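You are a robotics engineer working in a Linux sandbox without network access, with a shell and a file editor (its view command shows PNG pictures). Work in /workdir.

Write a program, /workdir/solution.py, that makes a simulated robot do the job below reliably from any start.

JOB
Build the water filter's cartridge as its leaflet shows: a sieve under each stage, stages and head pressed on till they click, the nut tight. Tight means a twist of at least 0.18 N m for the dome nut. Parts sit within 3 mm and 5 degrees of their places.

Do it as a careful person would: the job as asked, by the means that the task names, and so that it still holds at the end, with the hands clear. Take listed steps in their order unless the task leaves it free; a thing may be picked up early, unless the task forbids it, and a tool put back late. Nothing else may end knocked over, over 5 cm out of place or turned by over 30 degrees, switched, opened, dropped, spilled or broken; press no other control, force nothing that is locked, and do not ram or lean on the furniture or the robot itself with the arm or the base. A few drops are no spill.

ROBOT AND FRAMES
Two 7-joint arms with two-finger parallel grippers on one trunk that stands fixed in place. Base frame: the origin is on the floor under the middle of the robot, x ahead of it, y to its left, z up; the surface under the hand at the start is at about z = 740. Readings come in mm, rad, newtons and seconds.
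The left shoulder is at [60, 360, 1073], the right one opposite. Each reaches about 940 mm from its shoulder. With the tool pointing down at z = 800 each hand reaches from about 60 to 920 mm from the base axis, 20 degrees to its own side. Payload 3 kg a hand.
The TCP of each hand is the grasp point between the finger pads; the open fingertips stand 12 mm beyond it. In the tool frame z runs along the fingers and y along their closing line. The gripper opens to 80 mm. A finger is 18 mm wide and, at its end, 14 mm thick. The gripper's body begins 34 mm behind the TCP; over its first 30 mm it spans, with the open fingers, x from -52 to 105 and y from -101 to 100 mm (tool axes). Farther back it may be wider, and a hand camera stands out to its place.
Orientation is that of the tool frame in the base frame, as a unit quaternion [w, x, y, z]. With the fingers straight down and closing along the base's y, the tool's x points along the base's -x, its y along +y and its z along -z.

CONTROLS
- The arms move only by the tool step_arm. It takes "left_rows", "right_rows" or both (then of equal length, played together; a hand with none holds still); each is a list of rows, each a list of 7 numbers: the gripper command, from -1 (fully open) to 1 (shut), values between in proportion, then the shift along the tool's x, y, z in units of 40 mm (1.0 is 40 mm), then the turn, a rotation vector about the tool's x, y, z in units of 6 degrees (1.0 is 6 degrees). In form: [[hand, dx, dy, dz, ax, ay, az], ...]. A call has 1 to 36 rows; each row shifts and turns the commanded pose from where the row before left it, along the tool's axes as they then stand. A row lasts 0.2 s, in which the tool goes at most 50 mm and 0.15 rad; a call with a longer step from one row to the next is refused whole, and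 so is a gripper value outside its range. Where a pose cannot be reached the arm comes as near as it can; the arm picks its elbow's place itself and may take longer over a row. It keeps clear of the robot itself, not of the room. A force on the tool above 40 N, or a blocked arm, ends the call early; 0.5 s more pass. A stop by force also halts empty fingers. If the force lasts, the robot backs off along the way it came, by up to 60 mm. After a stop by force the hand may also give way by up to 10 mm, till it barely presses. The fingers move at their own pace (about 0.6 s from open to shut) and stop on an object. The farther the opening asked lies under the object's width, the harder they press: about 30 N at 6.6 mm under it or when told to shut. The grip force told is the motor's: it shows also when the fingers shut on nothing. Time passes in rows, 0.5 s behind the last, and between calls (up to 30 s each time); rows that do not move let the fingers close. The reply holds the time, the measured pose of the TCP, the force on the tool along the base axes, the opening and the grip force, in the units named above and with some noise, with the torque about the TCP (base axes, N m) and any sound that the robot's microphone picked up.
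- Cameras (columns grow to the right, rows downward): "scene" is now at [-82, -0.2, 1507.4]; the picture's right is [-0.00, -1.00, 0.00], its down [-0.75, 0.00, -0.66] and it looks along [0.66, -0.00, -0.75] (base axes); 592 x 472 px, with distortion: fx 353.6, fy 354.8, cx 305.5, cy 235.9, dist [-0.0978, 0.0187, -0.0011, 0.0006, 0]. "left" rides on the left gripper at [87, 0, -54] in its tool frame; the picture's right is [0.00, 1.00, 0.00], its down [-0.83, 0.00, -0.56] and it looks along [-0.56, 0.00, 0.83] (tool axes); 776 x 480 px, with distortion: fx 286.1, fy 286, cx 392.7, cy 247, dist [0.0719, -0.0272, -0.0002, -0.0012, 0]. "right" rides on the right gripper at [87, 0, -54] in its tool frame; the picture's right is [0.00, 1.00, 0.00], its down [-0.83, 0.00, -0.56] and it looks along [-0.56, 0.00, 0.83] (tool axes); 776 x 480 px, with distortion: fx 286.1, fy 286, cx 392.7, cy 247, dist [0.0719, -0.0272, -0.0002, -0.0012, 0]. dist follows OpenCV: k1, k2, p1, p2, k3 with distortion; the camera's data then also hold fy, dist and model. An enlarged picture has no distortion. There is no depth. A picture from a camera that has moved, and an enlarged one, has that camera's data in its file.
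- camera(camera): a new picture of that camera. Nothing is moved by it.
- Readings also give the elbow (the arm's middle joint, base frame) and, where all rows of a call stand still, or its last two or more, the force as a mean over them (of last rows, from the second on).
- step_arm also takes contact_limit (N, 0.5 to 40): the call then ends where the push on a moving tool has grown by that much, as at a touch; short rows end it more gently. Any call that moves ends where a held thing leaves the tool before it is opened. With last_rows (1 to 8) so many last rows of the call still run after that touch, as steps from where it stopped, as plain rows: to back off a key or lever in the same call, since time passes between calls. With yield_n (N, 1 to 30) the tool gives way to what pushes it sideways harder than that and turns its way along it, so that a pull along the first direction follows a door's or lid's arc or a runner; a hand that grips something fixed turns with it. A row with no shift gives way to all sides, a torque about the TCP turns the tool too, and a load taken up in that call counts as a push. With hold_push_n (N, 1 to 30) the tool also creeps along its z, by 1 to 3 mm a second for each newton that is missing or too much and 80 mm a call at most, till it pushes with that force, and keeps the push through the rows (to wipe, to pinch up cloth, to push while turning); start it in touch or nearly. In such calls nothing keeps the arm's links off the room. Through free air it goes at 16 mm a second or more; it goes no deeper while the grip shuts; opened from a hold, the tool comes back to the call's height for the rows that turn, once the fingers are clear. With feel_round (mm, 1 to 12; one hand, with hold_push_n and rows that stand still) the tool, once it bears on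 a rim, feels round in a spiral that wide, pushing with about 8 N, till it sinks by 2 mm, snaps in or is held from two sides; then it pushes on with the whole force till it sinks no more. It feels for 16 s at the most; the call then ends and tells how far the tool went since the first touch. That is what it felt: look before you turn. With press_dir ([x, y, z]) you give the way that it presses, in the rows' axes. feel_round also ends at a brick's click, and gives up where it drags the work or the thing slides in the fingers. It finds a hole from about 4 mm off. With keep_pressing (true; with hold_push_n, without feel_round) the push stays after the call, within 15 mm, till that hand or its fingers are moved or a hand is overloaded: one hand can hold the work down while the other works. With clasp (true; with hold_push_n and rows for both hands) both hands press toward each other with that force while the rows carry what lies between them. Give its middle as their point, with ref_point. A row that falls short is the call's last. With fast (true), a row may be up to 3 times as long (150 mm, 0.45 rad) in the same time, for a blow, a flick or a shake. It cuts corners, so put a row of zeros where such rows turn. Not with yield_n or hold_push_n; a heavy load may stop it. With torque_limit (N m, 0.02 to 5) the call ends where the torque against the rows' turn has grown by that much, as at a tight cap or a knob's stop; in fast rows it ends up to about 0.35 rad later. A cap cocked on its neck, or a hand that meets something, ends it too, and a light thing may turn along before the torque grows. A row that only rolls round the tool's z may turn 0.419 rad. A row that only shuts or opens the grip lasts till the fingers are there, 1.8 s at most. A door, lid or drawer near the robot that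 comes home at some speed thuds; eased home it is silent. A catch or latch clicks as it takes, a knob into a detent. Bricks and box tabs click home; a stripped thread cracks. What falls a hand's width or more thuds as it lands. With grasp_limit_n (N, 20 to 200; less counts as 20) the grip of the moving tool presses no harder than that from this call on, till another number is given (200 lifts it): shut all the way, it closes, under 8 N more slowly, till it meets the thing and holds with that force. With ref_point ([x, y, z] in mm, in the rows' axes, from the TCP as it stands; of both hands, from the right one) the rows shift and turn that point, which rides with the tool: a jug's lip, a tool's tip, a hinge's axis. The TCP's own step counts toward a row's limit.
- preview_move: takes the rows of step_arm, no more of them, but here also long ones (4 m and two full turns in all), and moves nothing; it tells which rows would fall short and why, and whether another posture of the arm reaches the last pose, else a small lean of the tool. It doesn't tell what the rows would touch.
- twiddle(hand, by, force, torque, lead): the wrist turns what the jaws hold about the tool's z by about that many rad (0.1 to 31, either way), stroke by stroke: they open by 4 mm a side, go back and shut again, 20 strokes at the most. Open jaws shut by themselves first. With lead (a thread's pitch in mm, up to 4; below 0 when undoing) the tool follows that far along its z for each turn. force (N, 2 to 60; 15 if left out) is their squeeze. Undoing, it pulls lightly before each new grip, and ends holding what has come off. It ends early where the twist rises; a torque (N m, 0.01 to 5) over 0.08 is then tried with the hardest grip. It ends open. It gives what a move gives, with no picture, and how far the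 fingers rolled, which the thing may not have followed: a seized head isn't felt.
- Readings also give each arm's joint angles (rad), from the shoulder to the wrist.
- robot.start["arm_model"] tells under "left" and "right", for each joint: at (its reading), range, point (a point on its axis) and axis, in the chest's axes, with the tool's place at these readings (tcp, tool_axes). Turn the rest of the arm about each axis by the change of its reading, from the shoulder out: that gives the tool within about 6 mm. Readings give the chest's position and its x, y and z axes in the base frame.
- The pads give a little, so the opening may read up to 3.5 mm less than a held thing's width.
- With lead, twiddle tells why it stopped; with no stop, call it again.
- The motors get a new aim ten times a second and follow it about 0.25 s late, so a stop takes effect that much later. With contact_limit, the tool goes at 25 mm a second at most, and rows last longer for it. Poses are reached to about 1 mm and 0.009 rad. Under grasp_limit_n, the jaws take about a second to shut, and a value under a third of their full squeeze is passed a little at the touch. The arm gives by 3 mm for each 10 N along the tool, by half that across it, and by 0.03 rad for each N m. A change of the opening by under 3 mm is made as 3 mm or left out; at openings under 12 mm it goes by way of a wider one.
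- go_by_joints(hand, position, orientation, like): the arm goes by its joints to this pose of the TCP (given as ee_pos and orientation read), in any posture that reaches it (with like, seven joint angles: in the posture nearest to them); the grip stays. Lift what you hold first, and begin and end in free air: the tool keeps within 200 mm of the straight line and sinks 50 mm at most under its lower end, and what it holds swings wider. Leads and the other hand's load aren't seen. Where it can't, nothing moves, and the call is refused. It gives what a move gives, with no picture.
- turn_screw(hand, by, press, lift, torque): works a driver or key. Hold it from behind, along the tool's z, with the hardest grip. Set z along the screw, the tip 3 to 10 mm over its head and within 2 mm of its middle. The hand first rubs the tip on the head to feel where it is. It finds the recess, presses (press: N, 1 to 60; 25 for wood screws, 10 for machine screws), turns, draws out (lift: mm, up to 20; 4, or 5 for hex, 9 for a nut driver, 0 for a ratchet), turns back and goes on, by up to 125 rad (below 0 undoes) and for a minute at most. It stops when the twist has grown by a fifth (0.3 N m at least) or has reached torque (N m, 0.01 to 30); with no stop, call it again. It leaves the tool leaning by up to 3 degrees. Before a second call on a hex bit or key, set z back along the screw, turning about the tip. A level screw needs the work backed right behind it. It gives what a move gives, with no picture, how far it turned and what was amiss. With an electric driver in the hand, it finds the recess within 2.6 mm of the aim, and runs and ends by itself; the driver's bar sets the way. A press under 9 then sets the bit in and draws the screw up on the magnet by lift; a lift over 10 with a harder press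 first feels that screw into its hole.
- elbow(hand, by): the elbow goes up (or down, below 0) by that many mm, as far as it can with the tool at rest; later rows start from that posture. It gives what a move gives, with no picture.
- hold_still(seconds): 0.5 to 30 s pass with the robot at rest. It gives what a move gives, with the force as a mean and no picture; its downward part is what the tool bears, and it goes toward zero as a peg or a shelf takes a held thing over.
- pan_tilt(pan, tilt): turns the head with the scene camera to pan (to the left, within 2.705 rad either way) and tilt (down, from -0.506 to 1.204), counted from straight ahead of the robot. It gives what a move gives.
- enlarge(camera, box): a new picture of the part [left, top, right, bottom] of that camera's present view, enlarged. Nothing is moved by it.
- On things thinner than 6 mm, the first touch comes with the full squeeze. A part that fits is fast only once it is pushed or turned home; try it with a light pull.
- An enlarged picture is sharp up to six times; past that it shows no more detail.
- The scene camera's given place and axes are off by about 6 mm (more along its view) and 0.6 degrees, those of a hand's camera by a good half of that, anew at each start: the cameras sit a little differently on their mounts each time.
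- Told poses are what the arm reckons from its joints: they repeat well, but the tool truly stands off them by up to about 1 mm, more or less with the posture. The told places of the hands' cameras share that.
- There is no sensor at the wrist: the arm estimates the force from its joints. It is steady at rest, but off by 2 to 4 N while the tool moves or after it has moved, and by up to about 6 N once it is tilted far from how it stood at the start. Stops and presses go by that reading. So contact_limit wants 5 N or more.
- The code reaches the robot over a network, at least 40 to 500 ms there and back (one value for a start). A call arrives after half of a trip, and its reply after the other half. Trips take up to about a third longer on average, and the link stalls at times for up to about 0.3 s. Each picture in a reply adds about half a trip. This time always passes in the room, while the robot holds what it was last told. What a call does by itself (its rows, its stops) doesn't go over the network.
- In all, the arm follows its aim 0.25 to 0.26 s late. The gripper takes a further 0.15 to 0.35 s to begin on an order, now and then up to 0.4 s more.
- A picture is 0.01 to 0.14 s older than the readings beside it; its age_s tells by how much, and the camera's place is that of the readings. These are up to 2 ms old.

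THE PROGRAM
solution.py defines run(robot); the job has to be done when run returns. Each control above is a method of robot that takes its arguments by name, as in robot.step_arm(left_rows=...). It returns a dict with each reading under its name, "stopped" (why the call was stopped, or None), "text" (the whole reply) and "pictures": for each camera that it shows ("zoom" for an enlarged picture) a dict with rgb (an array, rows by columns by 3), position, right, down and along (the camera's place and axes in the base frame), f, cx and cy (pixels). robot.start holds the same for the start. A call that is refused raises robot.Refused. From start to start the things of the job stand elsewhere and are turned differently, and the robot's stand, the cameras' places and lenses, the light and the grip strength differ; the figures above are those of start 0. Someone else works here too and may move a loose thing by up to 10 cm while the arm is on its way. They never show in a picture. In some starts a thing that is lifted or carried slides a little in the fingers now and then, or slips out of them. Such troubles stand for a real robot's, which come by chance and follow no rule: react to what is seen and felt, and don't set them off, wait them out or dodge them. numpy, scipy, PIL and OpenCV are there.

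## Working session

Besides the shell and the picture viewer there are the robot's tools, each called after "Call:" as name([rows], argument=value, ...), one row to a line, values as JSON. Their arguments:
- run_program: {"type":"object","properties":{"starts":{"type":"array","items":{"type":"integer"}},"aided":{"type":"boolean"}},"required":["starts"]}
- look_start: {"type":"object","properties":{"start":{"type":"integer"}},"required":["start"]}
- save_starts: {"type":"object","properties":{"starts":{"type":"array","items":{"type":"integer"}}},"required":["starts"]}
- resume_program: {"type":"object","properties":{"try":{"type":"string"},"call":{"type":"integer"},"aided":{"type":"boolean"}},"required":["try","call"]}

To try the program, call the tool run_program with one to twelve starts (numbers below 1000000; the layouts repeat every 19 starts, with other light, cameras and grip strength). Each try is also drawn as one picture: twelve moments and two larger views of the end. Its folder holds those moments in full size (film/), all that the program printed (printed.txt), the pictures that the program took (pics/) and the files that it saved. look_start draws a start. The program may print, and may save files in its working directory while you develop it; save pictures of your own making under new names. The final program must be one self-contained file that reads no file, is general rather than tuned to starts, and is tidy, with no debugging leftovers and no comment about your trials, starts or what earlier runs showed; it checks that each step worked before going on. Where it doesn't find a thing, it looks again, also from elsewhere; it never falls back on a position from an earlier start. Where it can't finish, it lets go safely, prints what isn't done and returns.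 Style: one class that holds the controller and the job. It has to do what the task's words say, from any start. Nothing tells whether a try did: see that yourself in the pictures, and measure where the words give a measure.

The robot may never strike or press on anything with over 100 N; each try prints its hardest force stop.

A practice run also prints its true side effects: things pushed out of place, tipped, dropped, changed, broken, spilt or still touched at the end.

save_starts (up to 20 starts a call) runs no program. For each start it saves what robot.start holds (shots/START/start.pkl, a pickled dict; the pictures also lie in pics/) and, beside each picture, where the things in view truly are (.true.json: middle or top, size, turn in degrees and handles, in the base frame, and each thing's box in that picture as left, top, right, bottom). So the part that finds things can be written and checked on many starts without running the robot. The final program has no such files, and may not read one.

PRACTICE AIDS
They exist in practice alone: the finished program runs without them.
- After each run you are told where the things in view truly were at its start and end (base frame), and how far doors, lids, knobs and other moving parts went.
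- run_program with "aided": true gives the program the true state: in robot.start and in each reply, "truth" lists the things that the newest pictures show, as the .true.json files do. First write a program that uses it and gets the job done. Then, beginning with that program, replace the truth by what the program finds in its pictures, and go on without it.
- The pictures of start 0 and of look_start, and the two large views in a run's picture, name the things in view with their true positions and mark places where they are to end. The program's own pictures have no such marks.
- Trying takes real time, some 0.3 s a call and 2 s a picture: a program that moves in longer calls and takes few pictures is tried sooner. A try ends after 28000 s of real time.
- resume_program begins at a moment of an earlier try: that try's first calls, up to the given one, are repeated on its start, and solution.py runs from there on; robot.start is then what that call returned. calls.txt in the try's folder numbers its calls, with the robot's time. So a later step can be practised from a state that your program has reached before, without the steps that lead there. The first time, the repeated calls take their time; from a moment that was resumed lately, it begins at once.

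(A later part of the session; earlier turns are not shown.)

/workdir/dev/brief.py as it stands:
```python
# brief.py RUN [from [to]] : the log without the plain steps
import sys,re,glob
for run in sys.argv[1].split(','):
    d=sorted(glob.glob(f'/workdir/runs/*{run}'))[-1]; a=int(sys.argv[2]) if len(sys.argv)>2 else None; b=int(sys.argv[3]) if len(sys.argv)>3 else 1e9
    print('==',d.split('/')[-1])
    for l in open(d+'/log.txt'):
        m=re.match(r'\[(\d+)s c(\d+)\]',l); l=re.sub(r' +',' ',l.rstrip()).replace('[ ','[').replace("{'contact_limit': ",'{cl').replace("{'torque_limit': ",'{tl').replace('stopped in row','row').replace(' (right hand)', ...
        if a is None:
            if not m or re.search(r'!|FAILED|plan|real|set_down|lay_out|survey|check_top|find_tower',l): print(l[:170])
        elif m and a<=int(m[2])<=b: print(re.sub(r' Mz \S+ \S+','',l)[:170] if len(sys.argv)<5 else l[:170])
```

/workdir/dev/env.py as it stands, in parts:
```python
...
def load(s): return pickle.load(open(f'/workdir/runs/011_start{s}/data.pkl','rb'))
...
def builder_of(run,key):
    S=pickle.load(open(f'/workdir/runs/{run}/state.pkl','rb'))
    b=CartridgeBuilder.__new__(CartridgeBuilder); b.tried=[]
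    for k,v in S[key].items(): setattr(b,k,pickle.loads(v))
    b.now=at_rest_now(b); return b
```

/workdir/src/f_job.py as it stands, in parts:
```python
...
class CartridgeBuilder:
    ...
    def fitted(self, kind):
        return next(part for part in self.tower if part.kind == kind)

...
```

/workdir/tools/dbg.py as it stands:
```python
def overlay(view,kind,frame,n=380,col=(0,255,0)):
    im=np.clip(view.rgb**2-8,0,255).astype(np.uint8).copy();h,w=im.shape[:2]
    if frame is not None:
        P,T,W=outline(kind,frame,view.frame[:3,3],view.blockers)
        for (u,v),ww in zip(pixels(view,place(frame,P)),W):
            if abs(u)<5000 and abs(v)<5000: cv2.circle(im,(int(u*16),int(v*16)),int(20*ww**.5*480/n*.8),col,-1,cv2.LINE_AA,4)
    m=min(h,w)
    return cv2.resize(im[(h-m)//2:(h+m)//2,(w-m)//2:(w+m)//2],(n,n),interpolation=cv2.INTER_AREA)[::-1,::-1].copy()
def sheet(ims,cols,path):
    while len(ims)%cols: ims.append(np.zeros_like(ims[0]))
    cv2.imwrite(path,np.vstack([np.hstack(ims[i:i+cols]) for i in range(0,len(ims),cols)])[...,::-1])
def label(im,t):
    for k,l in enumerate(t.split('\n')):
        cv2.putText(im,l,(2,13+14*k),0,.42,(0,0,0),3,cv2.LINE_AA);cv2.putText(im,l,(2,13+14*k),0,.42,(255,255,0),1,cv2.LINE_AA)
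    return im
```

```bash
cd /workdir; python3 dev/brief.py 024_start43,024_start46 | grep -v "plan.*lean', 0, 'slope', [0-3],.*None" | uniq | cut -c1-150
```

```text
== 024_start43
[8s c3] find_tower
[14s c8] seek#0 find_tower cage mark 0.75 score 9394 at [610.6 1.6 749.5] tilt 0.0 vs guess [0.2 0.3 -2.5]
[66s c32] survey
[127s c50] lay_out
[127s c50] plan nut ('right', 'w', 4.3, 'open', 26.3, 'lean', 0, 'slope', 1, 'heading', -64, 'tilt', 0, 'spare', 0) 0.1s
[144s c56] set_down right
[127s c63] DONE lay_out
[172s c70] !! pick the fingers did not close on the sieve
[178s c75] !gone sieve [515.9 161. 752.5]
[178s c75] survey
[613s c292] check_top seal
[624s c299] plan dome ('right', 'w', 58, 'open', 80, 'lean', 0, 'slope', 13, 'heading', -2, 'tilt', None, 'spare', 0) 0.2s
[731s c353] !! see_nut the nut does not show on the stud
[783s c376] !! see_nut the nut does not show on the stud
[830s c396] !! see_nut the nut does not show on the stud
[879s c419] !! see_nut the nut does not show on the stud
[931s c442] !! see_nut the nut does not show on the stud
[977s c462] !! see_nut the nut does not show on the stud
[1023s c482] !! see_nut the nut does not show on the stud
[1071s c501] !! see_nut the nut does not show on the stud
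[1071s c501] FAILED tighten
[1089s c507] real 1869 cpu 177
== 024_start46
[5s c2] find_tower
[10s c7] seek#0 find_tower cage mark 0.77 score 9903 at [669.7 59.4 753.9] tilt 0.0 vs guess [1.5 2.7 1.9]
[55s c31] survey
[109s c49] lay_out
[109s c49] plan zeolite stage ('left', 'w', 58, 'open', 80, 'lean', -5, 'slope', 5, 'heading', -30, 'tilt', 0, 'spare', 0) 0.2s
[130s c55] set_down left
[147s c61] plan nut ('right', 'w', 4.3, 'open', 26.3, 'lean', -10, 'slope', 10, 'heading', 9, 'tilt', 0, 'spare', 0) 0.1s
[162s c68] set_down right
[109s c74] DONE lay_out
[537s c282] check_top seal
[594s c314] !! pick the nut is not where it was
[599s c315] check_top nut
[603s c318] seek#73 check_top nut mark 0.31 score 72 at [674.8 61.1 1018.6] tilt 15.0 vs guess [2.8 -1. -2.8]
[603s c319] seek#74 check_top nut mark 0.20 score 73 at [649.2 68.8 1046. ] tilt 25.7 vs guess [-22.8 6.7 16.7]
[612s c322] survey
[674s c355] !! tighten the wrist cannot turn the nut
[708s c372] !! tighten the wrist cannot turn the nut
[740s c388] !! tighten the wrist cannot turn the nut
[769s c403] !! tighten the wrist cannot turn the nut
[800s c418] !! tighten the wrist cannot turn the nut
[827s c432] !! tighten the wrist cannot turn the nut
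[859s c449] !! tighten the wrist cannot turn the nut
[889s c464] !! tighten the wrist cannot turn the nut
[889s c464] FAILED tighten
[902s c470] real 1429 cpu 194
```

```bash
cd /workdir && python3 dev/brief.py 024_start40,024_start56 | grep -v "plan.*lean', 0, 'slope', [0-3],.*None" | uniq | cut -c1-150; cat > dev/tiles.py <<'E'
# tiles.py RUN n n n ... -> /tmp/a.png
import sys,glob,cv2,numpy as np
ims=[]
for a in sys.argv[1:]:
    if 'start' in a: d=sorted(glob.glob(f'/workdir/runs/*{a}'))[-1]; continue
    for n in ([int(a)] if '-' not in a else range(int(a.split('-')[0]),int(a.split('-')[1])+1)):
        s=cv2.imread(f'{d}/sheet{n//48}.jpg'); r,c=divmod(n%48,8); ims.append(s[r*240:r*240+240,c*240:c*240+240])
w=min(len(ims),6); ims+=[0*ims[0]]*(-len(ims)%w)
cv2.imwrite('/tmp/a.png',np.vstack([np.hstack(ims[i:i+w]) for i in range(0,len(ims),w)]))
E
```

```text
== 024_start40
[8s c3] find_tower
[13s c8] seek#0 find_tower cage mark 0.74 score 9383 at [676.7 -173.1 750.5] tilt 0.0 vs guess [0.9 1.3 -1.5]
[73s c32] survey
[234s c79] lay_out
[234s c79] DONE lay_out
[558s c231] plan carbon stage ('left', 'w', 58, 'open', 80, 'lean', -10, 'slope', 10, 'heading', -15, 'tilt', None, 'spare', 0) 1.2s
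[728s c302] check_top seal
[784s c328] plan nut ('right', 'w', np.float64(37.57977356340696), 'open', np.float64(45.57977356340696), 'lean', -10, 'slope', 10, 'heading', 0, 'til
[807s c336] set_down right
[818s c341] !! set_down the nut is not where it was
[828s c343] check_top nut
[832s c346] seek#90 check_top nut mark 0.20 score 0 at [654.6 -168.6 1026.7] tilt 10.3 vs guess [-23.8 6.1 5.3]
[832s c347] seek#91 check_top nut mark 0.09 score 20 at [671.4 -174.3 1035.4] tilt 13.3 vs guess [-7. 0.5 6.2]
[844s c350] survey
[862s c357] plan nut ('right', 'w', np.float64(44.449499064114505), 'open', np.float64(52.449499064114505), 'lean', -10, 'slope', 10, 'heading', -195,
[883s c363] set_down right
[911s c373] plan nut ('right', 'w', np.float64(37.330949212934634), 'open', np.float64(45.330949212934634), 'lean', 50, 'slope', 50, 'heading', -135, 
[935s c379] set_down right
[949s c384] !! set_down the nut is not where it was
[958s c386] check_top nut
[962s c389] seek#99 check_top nut mark 0.18 score 0 at [654.1 -169. 1027.4] tilt 10.3 vs guess [-24.5 5.8 6.2]
[962s c390] seek#100 check_top nut mark 0.10 score 25 at [673. -175.8 1033.7] tilt 17.8 vs guess [-5.6 -1. 4.6]
[974s c393] survey
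[992s c400] plan nut ('right', 'w', np.float64(41.340156042100396), 'open', np.float64(49.340156042100396), 'lean', -10, 'slope', 10, 'heading', 15, '
[1012s c407] set_down right
[1022s c412] !! set_down the nut is not where it was
[1031s c414] check_top nut
[1034s c417] seek#105 check_top nut mark 0.27 score 5 at [668.6 -176.6 1021.4] tilt 14.2 vs guess [-9.8 -1.9 -0.1]
[1034s c418] seek#106 check_top nut mark 0.10 score 25 at [675.7 -178.9 1035.8] tilt 17.6 vs guess [-2.6 -4.1 6.6]
[1046s c421] survey
[1064s c428] plan nut ('right', 'w', 41.7, 'open', 49.7, 'lean', -75, 'slope', 48, 'heading', -94, 'tilt', 40, 'spare', 0) 1.9s
[1083s c435] set_down right
[1368s c539] real 2266 cpu 324
== 024_start56
[4s c2] find_tower
[9s c7] seek#0 find_tower cage mark 0.78 score 9719 at [685.3 -48.7 751.3] tilt 0.0 vs guess [2. 2.6 -0.7]
[58s c31] survey
[133s c50] lay_out
[133s c50] plan sieve ('left', 'w', 11, 'open', 33, 'lean', 0, 'slope', 2, 'heading', -110, 'tilt', 0, 'spare', 0) 0.1s
[149s c57] set_down left
[164s c64] plan carbon stage ('left', 'w', 58, 'open', 80, 'lean', 65, 'slope', 30, 'heading', -109, 'tilt', 10, 'spare', 0) 5.1s
[192s c72] set_down left
[224s c81] plan head ('right', 'w', 10, 'open', 32, 'lean', -80, 'slope', 33, 'heading', -15, 'tilt', 30, 'spare', 0) 1.2s
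[242s c88] set_down right
[252s c93] !! set_down the head is not where it was
[262s c95] lay_out
[262s c95] plan nut ('right', 'w', 41.7, 'open', 49.7, 'lean', 45, 'slope', 45, 'heading', -111, 'tilt', 0, 'spare', 0) 0.1s
[279s c101] set_down right
[290s c106] !! set_down the nut is not where it was
[296s c107] lay_out
[296s c107] DONE lay_out
[296s c109] survey
[368s c139] survey
[434s c171] survey
[499s c203] survey
[569s c236] survey
[634s c267] survey
[662s c278] plan zeolite stage ('right', 'w', 58, 'open', 80, 'lean', 0, 'slope', 16, 'heading', 1, 'tilt', None, 'spare', 0) 0.2s
[709s c304] survey
[777s c336] survey
[846s c367] survey
[888s c383] !! pick the right arm was stopped on its way
[892s c387] survey
[960s c421] survey
[1022s c449] check_top seal
[1269s c572] real 2145 cpu 381
```

```bash
cd /workdir && python3 dev/brief.py 024_start43 64 75; grep "tower#" runs/024_start43/log.txt | cut -c1-70 | head -18; python3 dev/brief.py 024_start43 338 376 | grep -v "step l"; python3 dev/tiles.py 024_start43 $(grep "conf#.*see_nut" runs/024_start43/log.txt | sed 's/.*conf#\([0-9]*\).*/\1/' | head -6)
```

```text
== 024_start43
[161s c65] pick sieve
[161s c65] plan sieve ('left', 'w', 11, 'open', 33, 'lean', 0, 'slope', 0, 'heading', -60, 'tilt', None, 'spare', 0) 0.1s
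[165s c66] step l 10 [514.9 161.1 825.9] F [-0.3 2.7 2.6] w 32.6 0
[165s c67] seek#26 inspect sieve mark 0.84 score 2186 at [515.9 161. 752.4] tilt 0.1 vs guess [0.3 0.1 0.7]
[168s c68] step l 1 [515.5 160.9 802. ] F [0.9 2.1 2.5] w 32.6 0
[171s c69] step l 8 {cl9} [515.5 160.9 766.7] F [0.3 1.4 1.4] w 32.6 0
[172s c70] step l 1 [515.3 160.9 766.8] F [0.3 1.4 1.3] w 0.0 30
[172s c70] !! pick the fingers did not close on the sieve
[174s c71] step l 1 [515.3 160.9 766.8] F [0.4 1.5 1.4] w 22.1 0
[176s c72] step l 5 [516.1 161.4 826.6] F [0.8 0.8 1.9] w 22.1 0
[178s c73] step l 10 [399.7 450.2 1099.9] F [0.4 1.7 2.3] w 22.1 0
[178s c73] lay_in sieve
[178s c75] !gone sieve [515.9 161. 752.5]
[178s c75] survey
[14s c9]  tower#1 cage [610.7   1.6 749.3] 0.77
[209s c90]  tower#29 cage [609.6   9.3 752. ] 0.74
[246s c108]  tower#33 cage [608.7   8.8 751.7] 0.66
[286s c130]  tower#36 clay stage [609.   10.6 806.5] 0.88
[328s c153]  tower#40 clay stage [609.7  10.7 806.6] 0.86
[368s c173]  tower#43 sand stage [609.8  10.2 841.3] 0.88
[414s c197]  tower#47 sand stage [609.8  10.2 841.1] 0.84
[452s c215]  tower#50 zeolite stage [609.9  10.2 876.6] 0.87
[494s c237]  tower#54 zeolite stage [609.8  10.2 876.8] 0.87
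[532s c255]  tower#57 carbon stage [610.4  10.3 911.3] 0.83
[574s c275]  tower#60 head [610.5  10.5 946. ] 0.78
[616s c294]  tower#64 head [610.2  10.1 946.2] 0.76
[641s c307]  tower#67 head [610.5  10.5 946. ] 0.76
[690s c330]  tower#71 dome [610.8  10.8 976. ] 0.62
[699s c335]  tower#72 dome [611.1  11.1 975.5] 0.71
[759s c362]  tower#76 dome [610.9   9.9 977. ] 0.58
[772s c370]  tower#77 dome [611.4  11.3 975.9] 0.66
[810s c385]  tower#80 dome [611.8  10.3 976.3] 0.57
== 024_start43
[704s c338] step r 4 {cl7} [611. 10.3 1045.1] F [1.7 0.7 0.8] w 18.9 39
[705s c339] step r 1 {cl7} [610.9 10.4 1044.8] F [1.6 0.8 0.9] w 18.9 39
[706s c340] step r 1 {cl7} [612. 9.4 1045.4] F [0.6 0.4 0.1] w 18.9 39
[707s c341] step r 1 {cl7} [610.9 9.5 1046.9] F [1.9 0.2 -1. ] w 18.9 39
[708s c342] step r 1 {cl7} [612. 9.4 1045.4] F [1.2 1.2 0.4] w 18.9 38
[710s c343] step r 7 {cl6} [611.1 9.9 1042.3] F [-0.8 -0.4 1.6] w 17.6 39 row 5: touch
[713s c344] step r 13 {tl0.37} [609.7 11.8 1041.3] F [2.5 -2.3 0.5] w 17.6 39
[715s c345] step r 3 [609.7 12. 1041.4] F [3.6 -1.5 -6. ] w 17.6 39
[716s c346] step r 1 [609.7 12.1 1041.4] F [2.2 -2.9 1.7] w 17.6 39
[718s c347] step r 1 [609.8 12.1 1041.4] F [1.1 0.9 1.4] w 51.5 0
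[718s c347] DONE start_nut nut
[718s c347] tighten
[718s c348] conf#74 see_nut nut mark 0.58 at [610.4 10.1 1027.5] tilt 0.5 vs guess [-0.6 -1. 1.4] 22
[718s c348] nut above seat 6.8
[724s c349] step r 13 [610.9 11.7 1039.8] F [0.2 -0.5 -0.5] w 51.5 0
[726s c350] step r 1 [610.7 11.3 1039.8] F [-0.6 -2.7 0.7] w 18.9 39
[730s c351] step r 11 {tl0.37} [610.7 10.6 1039.1] F [0.4 0.4 0. ] w 18.9 40
[731s c352] step r 1 [610.7 11. 1039. ] F [0.2 -0.7 -0.9] w 51.8 0
[731s c353] conf#75 see_nut nut mark 0.18 at [610.4 10. 1027. ] tilt 0.0 vs guess [-0.7 -1. 0. ] 1
[731s c353] !! see_nut the nut does not show on the stud
[737s c354] step r 5 [610.4 10.9 1098.8] F [1.6 1.8 -0.2] w 51.8 0
[741s c355] step r 12 [399.3 -450. 1099.8] F [-1.1 0.7 -0.8] w 51.8 0
[743s c356] go_by_joints None
[751s c359] tighten
[755s c360] step r 16 [609.4 12.5 1086.4] F [1.1 1. -0.5] w 51.8 0
[759s c362] tower#76 dome [610.9 9.9 977. ] 0.58
[772s c370] tower#77 dome [611.4 11.3 975.9] 0.66
[772s c371] conf#78 see_nut nut mark 0.73 at [611. 10.8 1027.6] tilt 0.0 vs guess [-0.3 -0.5 0.1] 1
[772s c371] nut above seat 6.42
[775s c372] step r 4 [609.7 12.5 1039.1] F [0.8 0.1 0.7] w 51.8 0
[777s c373] step r 1 [609.2 12.3 1039.9] F [-0.3 -1.5 -0.4] w 18.9 39
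[780s c374] step r 11 {tl0.37} [611.3 10.4 1038.9] F [4.5 -3.3 0.5] w 18.9 39
[783s c375] step r 1 [612.1 10. 1039. ] F [-0.1 0.7 0.4] w 51.8 0
[783s c376] conf#79 see_nut nut mark 0.19 at [610.7 10.4 1026.4] tilt 0.0 vs guess [-0.7 -0.9 -0.7] 1
[783s c376] !! see_nut the nut does not show on the stud
```

View /tmp/a.png

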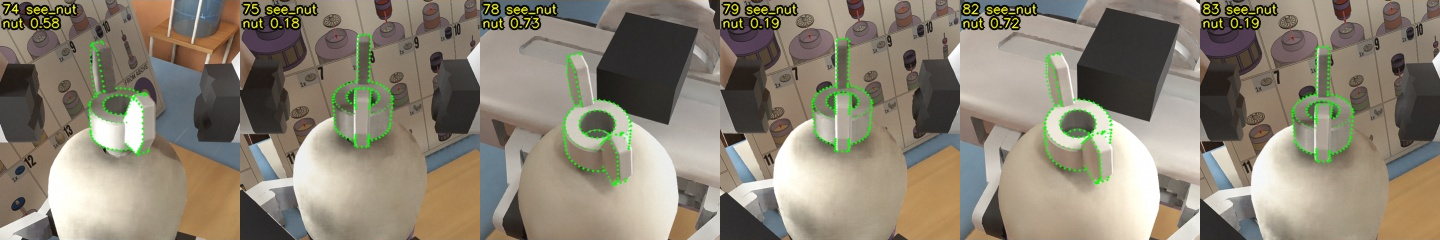

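```bash
cd /workdir && python3 dev/brief.py 024_start46 308 314; python3 dev/brief.py 024_start46 348 356;  python3 dev/brief.py 024_start46 370 372; cat > /tmp/t.py <<'E'
exec(open('/workdir/dev/env.py').read())
S=pickle.load(open('runs/024_start46/state.pkl','rb')); print(list(S))
b=builder_of('024_start46',354)
print(b.fitted('nut').hand,b.arms['right'].limits,b.aim)
E
python3 /tmp/t.py; ls runs/024_start46/pics | tail -3; grep -n "^35[0-5] " runs/024_start46/calls.txt
```

```text
== 024_start46
[587s c308] step r 5 [671.9 61.8 1051.1] F [1.1 -2. 0. ] w 77.6 0
[587s c309] conf#70 is_seated dome mark 0.79 at [671.8 62.3 976.1] tilt 0.8 vs guess [-1. 0.6 -0.3] 1
[587s c309] DONE lay_in dome
[591s c310] step r 13 [398.5 -449.2 1104.2] F [1. -2.2 0.7] w 77.6 0
[591s c310] start_nut nut
[591s c312] pick nut
[591s c312] plan nut ('right', 'w', 19, 'open', 41, 'lean', 0, 'slope', 0, 'heading', 30, 'tilt', None, 'spare', 0) 0.1s
[594s c313] step r 10 [446.4 -147.4 817.4] F [2.2 -1.9 0.6] w 40.6 0
[594s c314] seek#71 inspect nut mark 0.02 score 0 at [441.8 -165.4 735.5] tilt 4.7 vs guess [-6.8 -17.8 -4.6]
[594s c314] !! pick the nut is not where it was
== 024_start46
[665s c348] step l 5 {cl7} [672. 61. 1044.5] F [-2. -0.9 0.5] w 18.4 40
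[666s c349] step l 1 {cl7} [671.8 61.1 1045.5] F [-0.1 -0.3 0.7] w 18.4 40
[668s c350] step l 7 {cl6} [672.3 61.5 1041.4] F [-0.3 2.3 1.8] w 17.6 40 row 6: touch
[671s c351] step l 13 {tl0.37} [671. 60.2 1040.7] F [0.1 -3.1 0.6] w 17.6 41
[672s c352] step l 4 [670.9 60.5 1040.8] F [0.5 -5.7 -6.7] w 17.6 40
[673s c353] step l 1 [671.1 60.3 1040.7] F [-0.7 -5. 0.4] w 17.6 40
[674s c354] step l 1 [672. 62.9 1039.6] F [0. -0.9 -0.3] w 51.6 0
[674s c354] DONE start_nut nut
[674s c354] tighten
[674s c355] conf#80 see_nut nut mark 0.46 at [672.3 62.1 1029.3] tilt 0.1 vs guess [0.2 -0. 2.8] 18
[674s c355] nut above seat 7.91
[674s c355] !! tighten the wrist cannot turn the nut
[678s c356] step l 4 [671.6 63.4 1099.6] F [-1.4 -0.4 -1. ] w 51.6 0
== 024_start46
[708s c370] step r 1 [672. 60.4 962.8] F [2. 1.3 2.6] w 56.8 40
[708s c371] tower#82 dome [671.5 60.5 976.2] 0.63
[708s c372] conf#83 see_nut nut mark 0.75 at [671.8 60.5 1028.8] tilt 0.1 vs guess [0.3 -0. -0.1] 1
[708s c372] nut above seat 7.33
[708s c372] !! tighten the wrist cannot turn the nut
[49, 74, 91, 111, 131, 152, 173, 193, 214, 233, 255, 285, 309, 354, 464, 470]
left [[-2.86 -1.73 -2.86  0.1  -2.86 -0.58 -3.65]
 [ 2.86  1.73  2.86  3.04  2.86  3.12  2.08]] {'left': array([[   0.44,    0.9 ,    0.  ,  672.57],
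       [   0.9 ,   -0.44,    0.  ,   63.2 ],
       [   0.  ,    0.  ,   -1.  , 1040.7 ],
       [   0.  ,    0.  ,    0.  ,    1.  ]]), 'right': array([[ -0.01,  -0.9 ,   0.43, 672.93],
       [ -0.03,   0.43,   0.9 ,  62.75],
       [ -1.  ,   0.  ,  -0.03, 964.58],
       [  0.  ,   0.  ,   0.  ,   1.  ]])}
514_zoom.png
515_zoom.json
515_zoom.png
350:350 667.9 s step_arm
351:351 671.1 s step_arm
352:352 672.4 s step_arm
353:353 673.2 s step_arm
354:354 674.3 s step_arm
355:355 674.4 s enlarge
```

```bash
cd /workdir && python3 dev/brief.py 024_start56 81 122 | grep -v "step l"; grep "seek#.*hunt" runs/024_start56/log.txt | awk -F'[]c[]' '$3>125' | cut -c1-110 | sed 's/  */ /g' | head -30
```

```text
== 024_start56
[224s c81] go_by_joints None
[224s c81] pick head
[224s c81] plan head ('right', 'w', 10, 'open', 32, 'lean', -80, 'slope', 33, 'heading', -15, 'tilt', 30, 'spare', 0) 1.2s
[231s c82] step r 11 [716.4 -216.4 822.8] F [-0.5 2. -1.7] w 31.8 0
[231s c83] seek#33 inspect head mark 0.64 score 4661 at [639.9 -189.8 788.2] tilt 112.7 vs guess [2.3 5.8 -0.3]
[236s c84] step r 1 [704.8 -209.7 800.3] F [-0.5 0.6 -0.8] w 31.8 0
[237s c85] step r 1 [704.8 -210.9 801.5] F [-0.7 1.4 -1. ] w 31.8 0
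[239s c86] step r 7 {cl9} [686.3 -206.1 772.7] F [-0.1 1.6 -0.5] w 31.8 0
[241s c87] step r 1 [686.6 -206.1 771.9] F [-0.5 1.5 0. ] w 8.2 32
[242s c88] step r 5 [686. -205.5 821.9] F [0. 2.8 -2.7] w 8.2 32
[242s c88] set_down right
[247s c89] step r 17 [450.1 -204.5 841.8] F [1.7 0.5 -2.4] w 8.2 32
[249s c90] step r 9 {cl7} [450.2 -204.9 802.3] F [-0.7 1. -1.1] w 8.2 32
[250s c91] step r 1 [450.1 -205. 802.2] F [-0.7 1. -0.7] w 22.2 0
[252s c92] step r 5 [455.3 -253.8 836.6] F [-0.2 3. -3. ] w 22.2 0
[252s c93] seek#34 inspect head mark 0.19 score 362 at [451.4 -223.5 753.6] tilt 0.5 vs guess [0.1 -0.1 0. ]
[252s c93] !! set_down the head is not where it was
[259s c94] step r 14 [400. -450.2 1101. ] F [0. 2.4 -0.9] w 22.2 0
[262s c95] go_by_joints None
[262s c95] lay_out
[262s c95] pick nut
[262s c95] plan nut ('right', 'w', 41.7, 'open', 49.7, 'lean', 45, 'slope', 45, 'heading', -111, 'tilt', 0, 'spare', 0) 0.1s
[269s c96] step r 15 [627.1 -447.4 803.8] F [-0.3 1.8 -1.1] w 49.2 0
[269s c97] seek#35 inspect nut mark 0.77 score 1450 at [644. -405.8 740.9] tilt 0.2 vs guess [0.5 -0.3 2.5]
[273s c98] step r 1 [634.6 -432. 785.5] F [-0.2 1.8 0. ] w 49.2 0
[275s c99] step r 8 {cl9} [643.6 -408.2 760.5] F [-0.9 -0.2 -0.8] w 49.2 0
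[277s c100] step r 1 [643.6 -408.5 760.6] F [-0.8 0.2 -0.9] w 40.5 32
[279s c101] step r 5 [642.7 -408.7 810.1] F [0.1 1.6 -2.3] w 40.5 32
[279s c101] set_down right
[286s c102] step r 29 [451.8 -202.1 799.1] F [-0.7 1.2 -0.8] w 39.8 29
[287s c103] step r 9 {cl7} [452.2 -202.5 790.1] F [-0.4 1.9 -0.2] w 39.8 29 row 4: touch
[288s c104] step r 1 [452.2 -202.5 790.1] F [-0.3 1.7 -0.4] w 54.8 0
[290s c105] step r 5 [477.5 -169.1 832.4] F [-0.8 0.9 -1.4] w 54.8 0
[290s c106] seek#36 inspect nut mark 0.37 score 315 at [452.8 -206.9 762.3] tilt 126.2 vs guess [1.8 -1.9 -8.1]
[290s c106] !! set_down the nut is not where it was
[296s c107] step r 9 [399.3 -449.9 1100.6] F [0.7 3.2 -1.6] w 54.8 0
[296s c107] lay_out
[296s c107] DONE lay_out
[296s c107] lay_in sieve
[296s c109] survey
[305s c111] step r 6 [598.7 -292.4 1150.6] F [-0.1 2.6 -1. ] w 79.8 0
[305s c114] seek#37 hunt head mark 0.74 score 3841 at [451.6 -224.5 740.2] tilt 0.4 vs guess [-5.9 12.3 0.2]
[305s c115] seek#38 hunt nut mark 0.30 score 185 at [391.7 -635.7 745.7] tilt 57.3 vs guess [9.5 3.1 5.7]
[305s c116] seek#39 hunt nut mark 0.11 score 0 at [407.7 -654.3 740.8] tilt 9.0 vs guess [-20.4 -10.4 0.8]
[305s c117] seek#40 hunt nut mark 0.15 score 0 at [648.6 -679.2 740.6] tilt 7.0 vs guess [11.8 -12.4 0.6]
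[305s c118] seek#41 hunt nut mark 0.10 score 0 at [617.4 -676.7 739.7] tilt 15.1 vs guess [23.9 -15. -0.3]
[305s c119] seek#42 hunt nut mark 0.07 score 0 at [363.3 -661.6 742.4] tilt 6.0 vs guess [21.8 -25.4 2.4]
[333s c121] step r 6 [400.7 -449.8 1100.5] F [-1.6 3.1 -0.5] w 79.8 0
[333s c121] pick sieve
[333s c121] plan sieve ('left', 'w', 11, 'open', 33, 'lean', 0, 'slope', 0, 'heading', -30, 'tilt', None, 'spare', 0) 0.1s
[374s c144] seek#47 hunt nut mark 0.30 score 181 at [ 393.3 -638.6 742.7] tilt 53.7 vs guess [-11.8 2.7 
[374s c145] seek#48 hunt nut mark 0.13 score 0 at [ 649.3 -678.8 741.3] tilt 13.0 vs guess [ 15. -12. 1
[374s c146] seek#49 hunt nut mark 0.30 score 167 at [ 366.6 -631.6 747.4] tilt 54.7 vs guess [7.3 4.7 7.4]
[374s c147] seek#50 hunt nut mark 0.10 score 0 at [ 508.1 -664.5 741. ] tilt 9.0 vs guess [ 16.4 -13. 1.
[374s c148] seek#51 hunt nut mark 0.11 score 0 at [ 514.7 -670.1 736.6] tilt 5.5 vs guess [-25.3 -13.5 -3.
[439s c176] seek#55 hunt nut mark 0.10 score 0 at [ 382.1 -649.3 740.8] tilt 15.8 vs guess [-23. -7.9 0
[439s c177] seek#56 hunt nut mark 0.09 score 0 at [ 379.8 -648.7 740.8] tilt 16.4 vs guess [18. -9.9 0.8]
[439s c178] seek#57 hunt nut mark 0.10 score 0 at [ 616.6 -678.2 739.5] tilt 8.6 vs guess [ 18. -13.9 -0.
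[439s c179] seek#58 hunt nut mark 0.34 score 361 at [ 648.9 -661.6 752.7] tilt 53.5 vs guess [ 4.4 7.7 12.
[439s c180] seek#59 hunt nut mark 0.10 score 0 at [ 506.9 -664.9 738.7] tilt 9.9 vs guess [ 12.7 -13.3 -1.
[505s c208] seek#64 hunt nut mark 0.08 score 0 at [ 402.8 -651.8 740.4] tilt 5.7 vs guess [-22.7 -7.8 0.
[505s c209] seek#65 hunt nut mark 0.12 score 0 at [ 618.9 -675.1 736.8] tilt 11.0 vs guess [ 25.4 -13.4 -3
[505s c210] seek#66 hunt nut mark 0.10 score 0 at [ 378.4 -648.3 741. ] tilt 15.6 vs guess [-1.3 -9.4 1. ]
[505s c211] seek#67 hunt nut mark 0.14 score 0 at [ 646. -673.5 744.6] tilt 8.6 vs guess [ 6.6 -6.6 4.6]
[505s c212] seek#68 hunt nut mark 0.11 score 0 at [ 504. -661.1 741.9] tilt 11.6 vs guess [-18.3 -7. 1
[574s c241] seek#72 hunt nut mark 0.11 score 0 at [ 401.2 -650.6 739.7] tilt 9.2 vs guess [-24.3 -6.7 -0.
[574s c242] seek#73 hunt nut mark 0.17 score 0 at [ 649.7 -674.4 743.2] tilt 12.6 vs guess [12.9 -7.5 3.2]
[574s c243] seek#74 hunt nut mark 0.32 score 231 at [ 382.5 -638.6 741.8] tilt 56.0 vs guess [2.8 0.3 1.8]
[574s c244] seek#75 hunt nut mark 0.11 score 0 at [ 615.9 -674. 738.2] tilt 11.7 vs guess [ 22.4 -12.2 -1
[574s c245] seek#76 hunt nut mark 0.11 score 0 at [ 505.7 -663.9 738.8] tilt 2.8 vs guess [ 8.8 -12.3 -1.
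[640s c272] seek#81 hunt nut mark 0.12 score 0 at [ 378.3 -647.9 739.1] tilt 15.1 vs guess [-1.4 -9. -0.9]
[640s c273] seek#82 hunt nut mark 0.11 score 0 at [ 402.1 -651.8 739.2] tilt 3.2 vs guess [-23.4 -7.9 -0.
[640s c274] seek#83 hunt nut mark 0.10 score 0 at [ 615.1 -675.4 740.1] tilt 5.6 vs guess [ 21.5 -13.7 0.
[640s c275] seek#84 hunt nut mark 0.16 score 0 at [ 649.5 -675.6 743.8] tilt 13.0 vs guess [12.7 -8.8 3.8]
[640s c276] seek#85 hunt nut mark 0.11 score 0 at [ 506.7 -660.8 742.9] tilt 11.7 vs guess [ 9.9 -9.3 2.9]
[714s c309] seek#90 hunt nut mark 0.32 score 235 at [ 396.3 -635.6 746.6] tilt 57.0 vs guess [-8.8 5.8 6.
[714s c310] seek#91 hunt nut mark 0.14 score 0 at [ 648.9 -676.1 743.5] tilt 8.8 vs guess [12.1 -9.3 3.5]
[714s c311] seek#92 hunt nut mark 0.09 score 0 at [ 378.1 -649.1 740.9] tilt 16.8 vs guess [ 18.8 -12.8 0
[714s c312] seek#93 hunt nut mark 0.10 score 0 at [ 506.9 -664.3 742.2] tilt 7.3 vs guess [ 12.6 -12.8 2.
[714s c313] seek#94 hunt nut mark 0.11 score 0 at [ 618.6 -675.5 740. ] tilt 10.7 vs guess [ 25. -13.8 0
```

```bash
cd /workdir && python3 dev/brief.py 024_start56 378 384;  python3 dev/brief.py 024_start40 328 442 | grep "inspect\|plan\|hunt\|w [1-9][0-9.]* [1-9][0-9]\|touch" | sed 's/np.float64//g' | cut -c1-190 | head -50; python3 dev/tiles.py 024_start56 33-36 024_start40 $(grep "seek#.*inspect nut" runs/024_start40/log.txt | sed 's/.*seek#\([0-9]*\).*/\1/' | head -14)
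```

```text
== 024_start56
[876s c378] step r 6 [400.5 -450. 1099.6] F [0. 2. 0.8] w 80.0 0
[876s c378] pick head
[876s c378] plan head ('right', 'w', 10, 'open', 32, 'lean', 0, 'slope', 0, 'heading', 15, 'tilt', None, 'spare', 0) 0.2s
[879s c379] step r 8 [451.2 -226.1 854.1] F [-1.6 1.2 0.1] w 32.2 0
[879s c380] seek#112 inspect head mark 0.64 score 2873 at [452.4 -224.7 739.8] tilt 0.1 vs guess [0.7 -0.2 -0.5]
[884s c381] step r 1 [451.6 -225.7 828.9] F [-0.7 1.2 -0.1] w 32.2 0
[885s c382] step r 1 [451.6 -224.5 829.1] F [-0.9 0.9 0.1] w 32.2 0
[888s c383] step r 8 {cl9} [451.2 -224.6 798.3] F [0.1 1.4 0. ] w 32.5 0 row 8: touch
[888s c383] !! pick the right arm was stopped on its way
[889s c384] step r 4 [451.6 -224.7 857.8] F [0.5 3.3 -1.7] w 32.2 0
[784s c328] plan nut ('right', 'w', (37.57977356340696), 'open', (45.57977356340696), 'lean', -10, 'slope', 10, 'heading', 0, 'tilt', 120, 'spare', 0)
[790s c330] seek#86 inspect nut mark 0.63 score 1005 at [850.2 -521.7 753.4] tilt 124.4 vs guess [-2.7 -0.5 3.6]
[790s c331] seek#87 inspect nut mark 0.62 score 913 at [850.2 -521.7 753.3] tilt 124.2 vs guess [0.1 0. -0.1]
[805s c335] step r 1 [853.2 -526.7 756.3] F [-1. 0.7 2.7] w 17.0 32
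[807s c336] step r 5 [853. -526.5 804.8] F [-0.6 0.6 0.1] w 17.0 32
[812s c337] step r 16 [475.4 -277.2 798.7] F [-0.6 -1. -0.5] w 17.0 32
[814s c338] step r 8 {cl7} [475.8 -276.5 763.1] F [-1.5 -0.2 1.8] w 16.7 32 row 8: touch
[818s c341] seek#88 inspect nut mark 0.33 score 183 at [474.7 -253.4 744. ] tilt 93.9 vs guess [4. 24.2 -15.2]
[851s c355] seek#92 hunt nut mark 0.68 score 1491 at [477.8 -275.8 750.4] tilt 122.8 vs guess [-6.3 1.6 10.4]
[862s c357] plan nut ('right', 'w', (44.449499064114505), 'open', (52.449499064114505), 'lean', -10, 'slope', 10, 'heading', -195, 'tilt', 60, 'spare'
[872s c359] seek#93 inspect nut mark 0.68 score 1349 at [477.1 -276.2 752.7] tilt 123.5 vs guess [-0.6 -0.4 2.4]
[881s c362] step r 1 [484.5 -275. 755.3] F [-0.6 -0.2 1.9] w 38.9 32
[883s c363] step r 5 [484.7 -275.4 805.2] F [-1. -1.4 -1.1] w 38.9 32
[887s c364] step r 13 [479.4 -258.7 801.1] F [-0.6 0.3 -0.3] w 38.9 31
[890s c365] step r 8 {cl7} [479.8 -259.3 760.8] F [-0.5 -1.4 0.6] w 38.9 32
[893s c368] seek#94 inspect nut mark 0.69 score 1362 at [478.2 -271.3 749.3] tilt 88.8 vs guess [1.3 -12.7 -4.2]
[893s c369] seek#95 inspect nut mark 0.69 score 1579 at [478.2 -271.3 749.2] tilt 88.9 vs guess [-0. 0. -0.1]
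[911s c373] plan nut ('right', 'w', (37.330949212934634), 'open', (45.330949212934634), 'lean', 50, 'slope', 50, 'heading', -135, 'tilt', 0, 'spare', 
[924s c375] seek#96 inspect nut mark 0.67 score 1265 at [476.7 -271.9 751.9] tilt 90.7 vs guess [-1.5 -0.6 2.7]
[933s c378] step r 1 [477.5 -282.5 757.6] F [-1. 1.3 0.6] w 15.1 32
[935s c379] step r 5 [477. -282.6 807.3] F [-0.4 -0.2 -0.4] w 15.1 32
[943s c380] step r 33 [482.7 -273.2 808.1] F [-1.2 -2.5 0.6] w 15.1 32
[946s c381] step r 9 {cl7} [482.4 -273.2 767.8] F [-0.7 -0.7 2.8] w 15.1 32
[949s c384] seek#97 inspect nut mark 0.20 score 8 at [481.4 -263.6 744.2] tilt 40.1 vs guess [-9.3 4.3 -16.5]
[981s c398] seek#101 hunt nut mark 0.67 score 1486 at [482.3 -286.1 749.5] tilt 122.7 vs guess [5.9 1.5 9.5]
[992s c400] plan nut ('right', 'w', (41.340156042100396), 'open', (49.340156042100396), 'lean', -10, 'slope', 10, 'heading', 15, 'tilt', 60, 'spare', 
[999s c402] seek#102 inspect nut mark 0.69 score 1365 at [482.8 -286.6 753.1] tilt 123.6 vs guess [0.5 -0.5 3.6]
[1010s c406] step r 1 [475.1 -289.1 756. ] F [-1.2 0.9 2.2] w 40.5 32
[1012s c407] step r 5 [474.8 -289.5 805.4] F [-0.9 -1. 0.1] w 40.5 32
[1015s c408] step r 12 [480. -259.8 799.3] F [0.2 -0.5 -0.3] w 40.5 31
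[1018s c409] step r 9 {cl7} [480.2 -260.7 758.9] F [0.5 -0.6 0.3] w 40.5 31
[1022s c412] seek#103 inspect nut mark 0.42 score 474 at [477.7 -286.7 747. ] tilt 51.4 vs guess [-2.4 -27. -3.3]
[1053s c426] seek#107 hunt nut mark 0.69 score 1582 at [477.8 -278.7 752.5] tilt 122.6 vs guess [1.3 6.4 12.5]
[1064s c428] plan nut ('right', 'w', 41.7, 'open', 49.7, 'lean', -75, 'slope', 48, 'heading', -94, 'tilt', 40, 'spare', 0) 1.9s
[1071s c430] seek#108 inspect nut mark 0.72 score 1561 at [477.3 -278.9 753.4] tilt 122.5 vs guess [-0.4 -0.3 0.8]
[1081s c434] step r 1 [477.1 -291.4 756.7] F [-1.1 -1.6 0. ] w 40.5 32
[1083s c435] step r 5 [476.8 -292. 806.1] F [-1.5 -1.6 -0.1] w 40.5 31
[1090s c436] step r 30 [480. -275.8 802.2] F [-0.9 -2.2 0. ] w 40.5 32
[1093s c437] step r 9 {cl7} [479.8 -276.1 761.7] F [-1.2 -1.6 0.7] w 40.5 32
[1097s c440] seek#109 inspect nut mark 0.51 score 107 at [480.2 -281.4 740. ] tilt 0.4 vs guess [-0.5 -7. -8.9]
[1097s c441] seek#110 inspect nut mark 0.54 score 106 at [480.2 -281.5 739.9] tilt 0.3 vs guess [-0. -0.1 -0. ]
```

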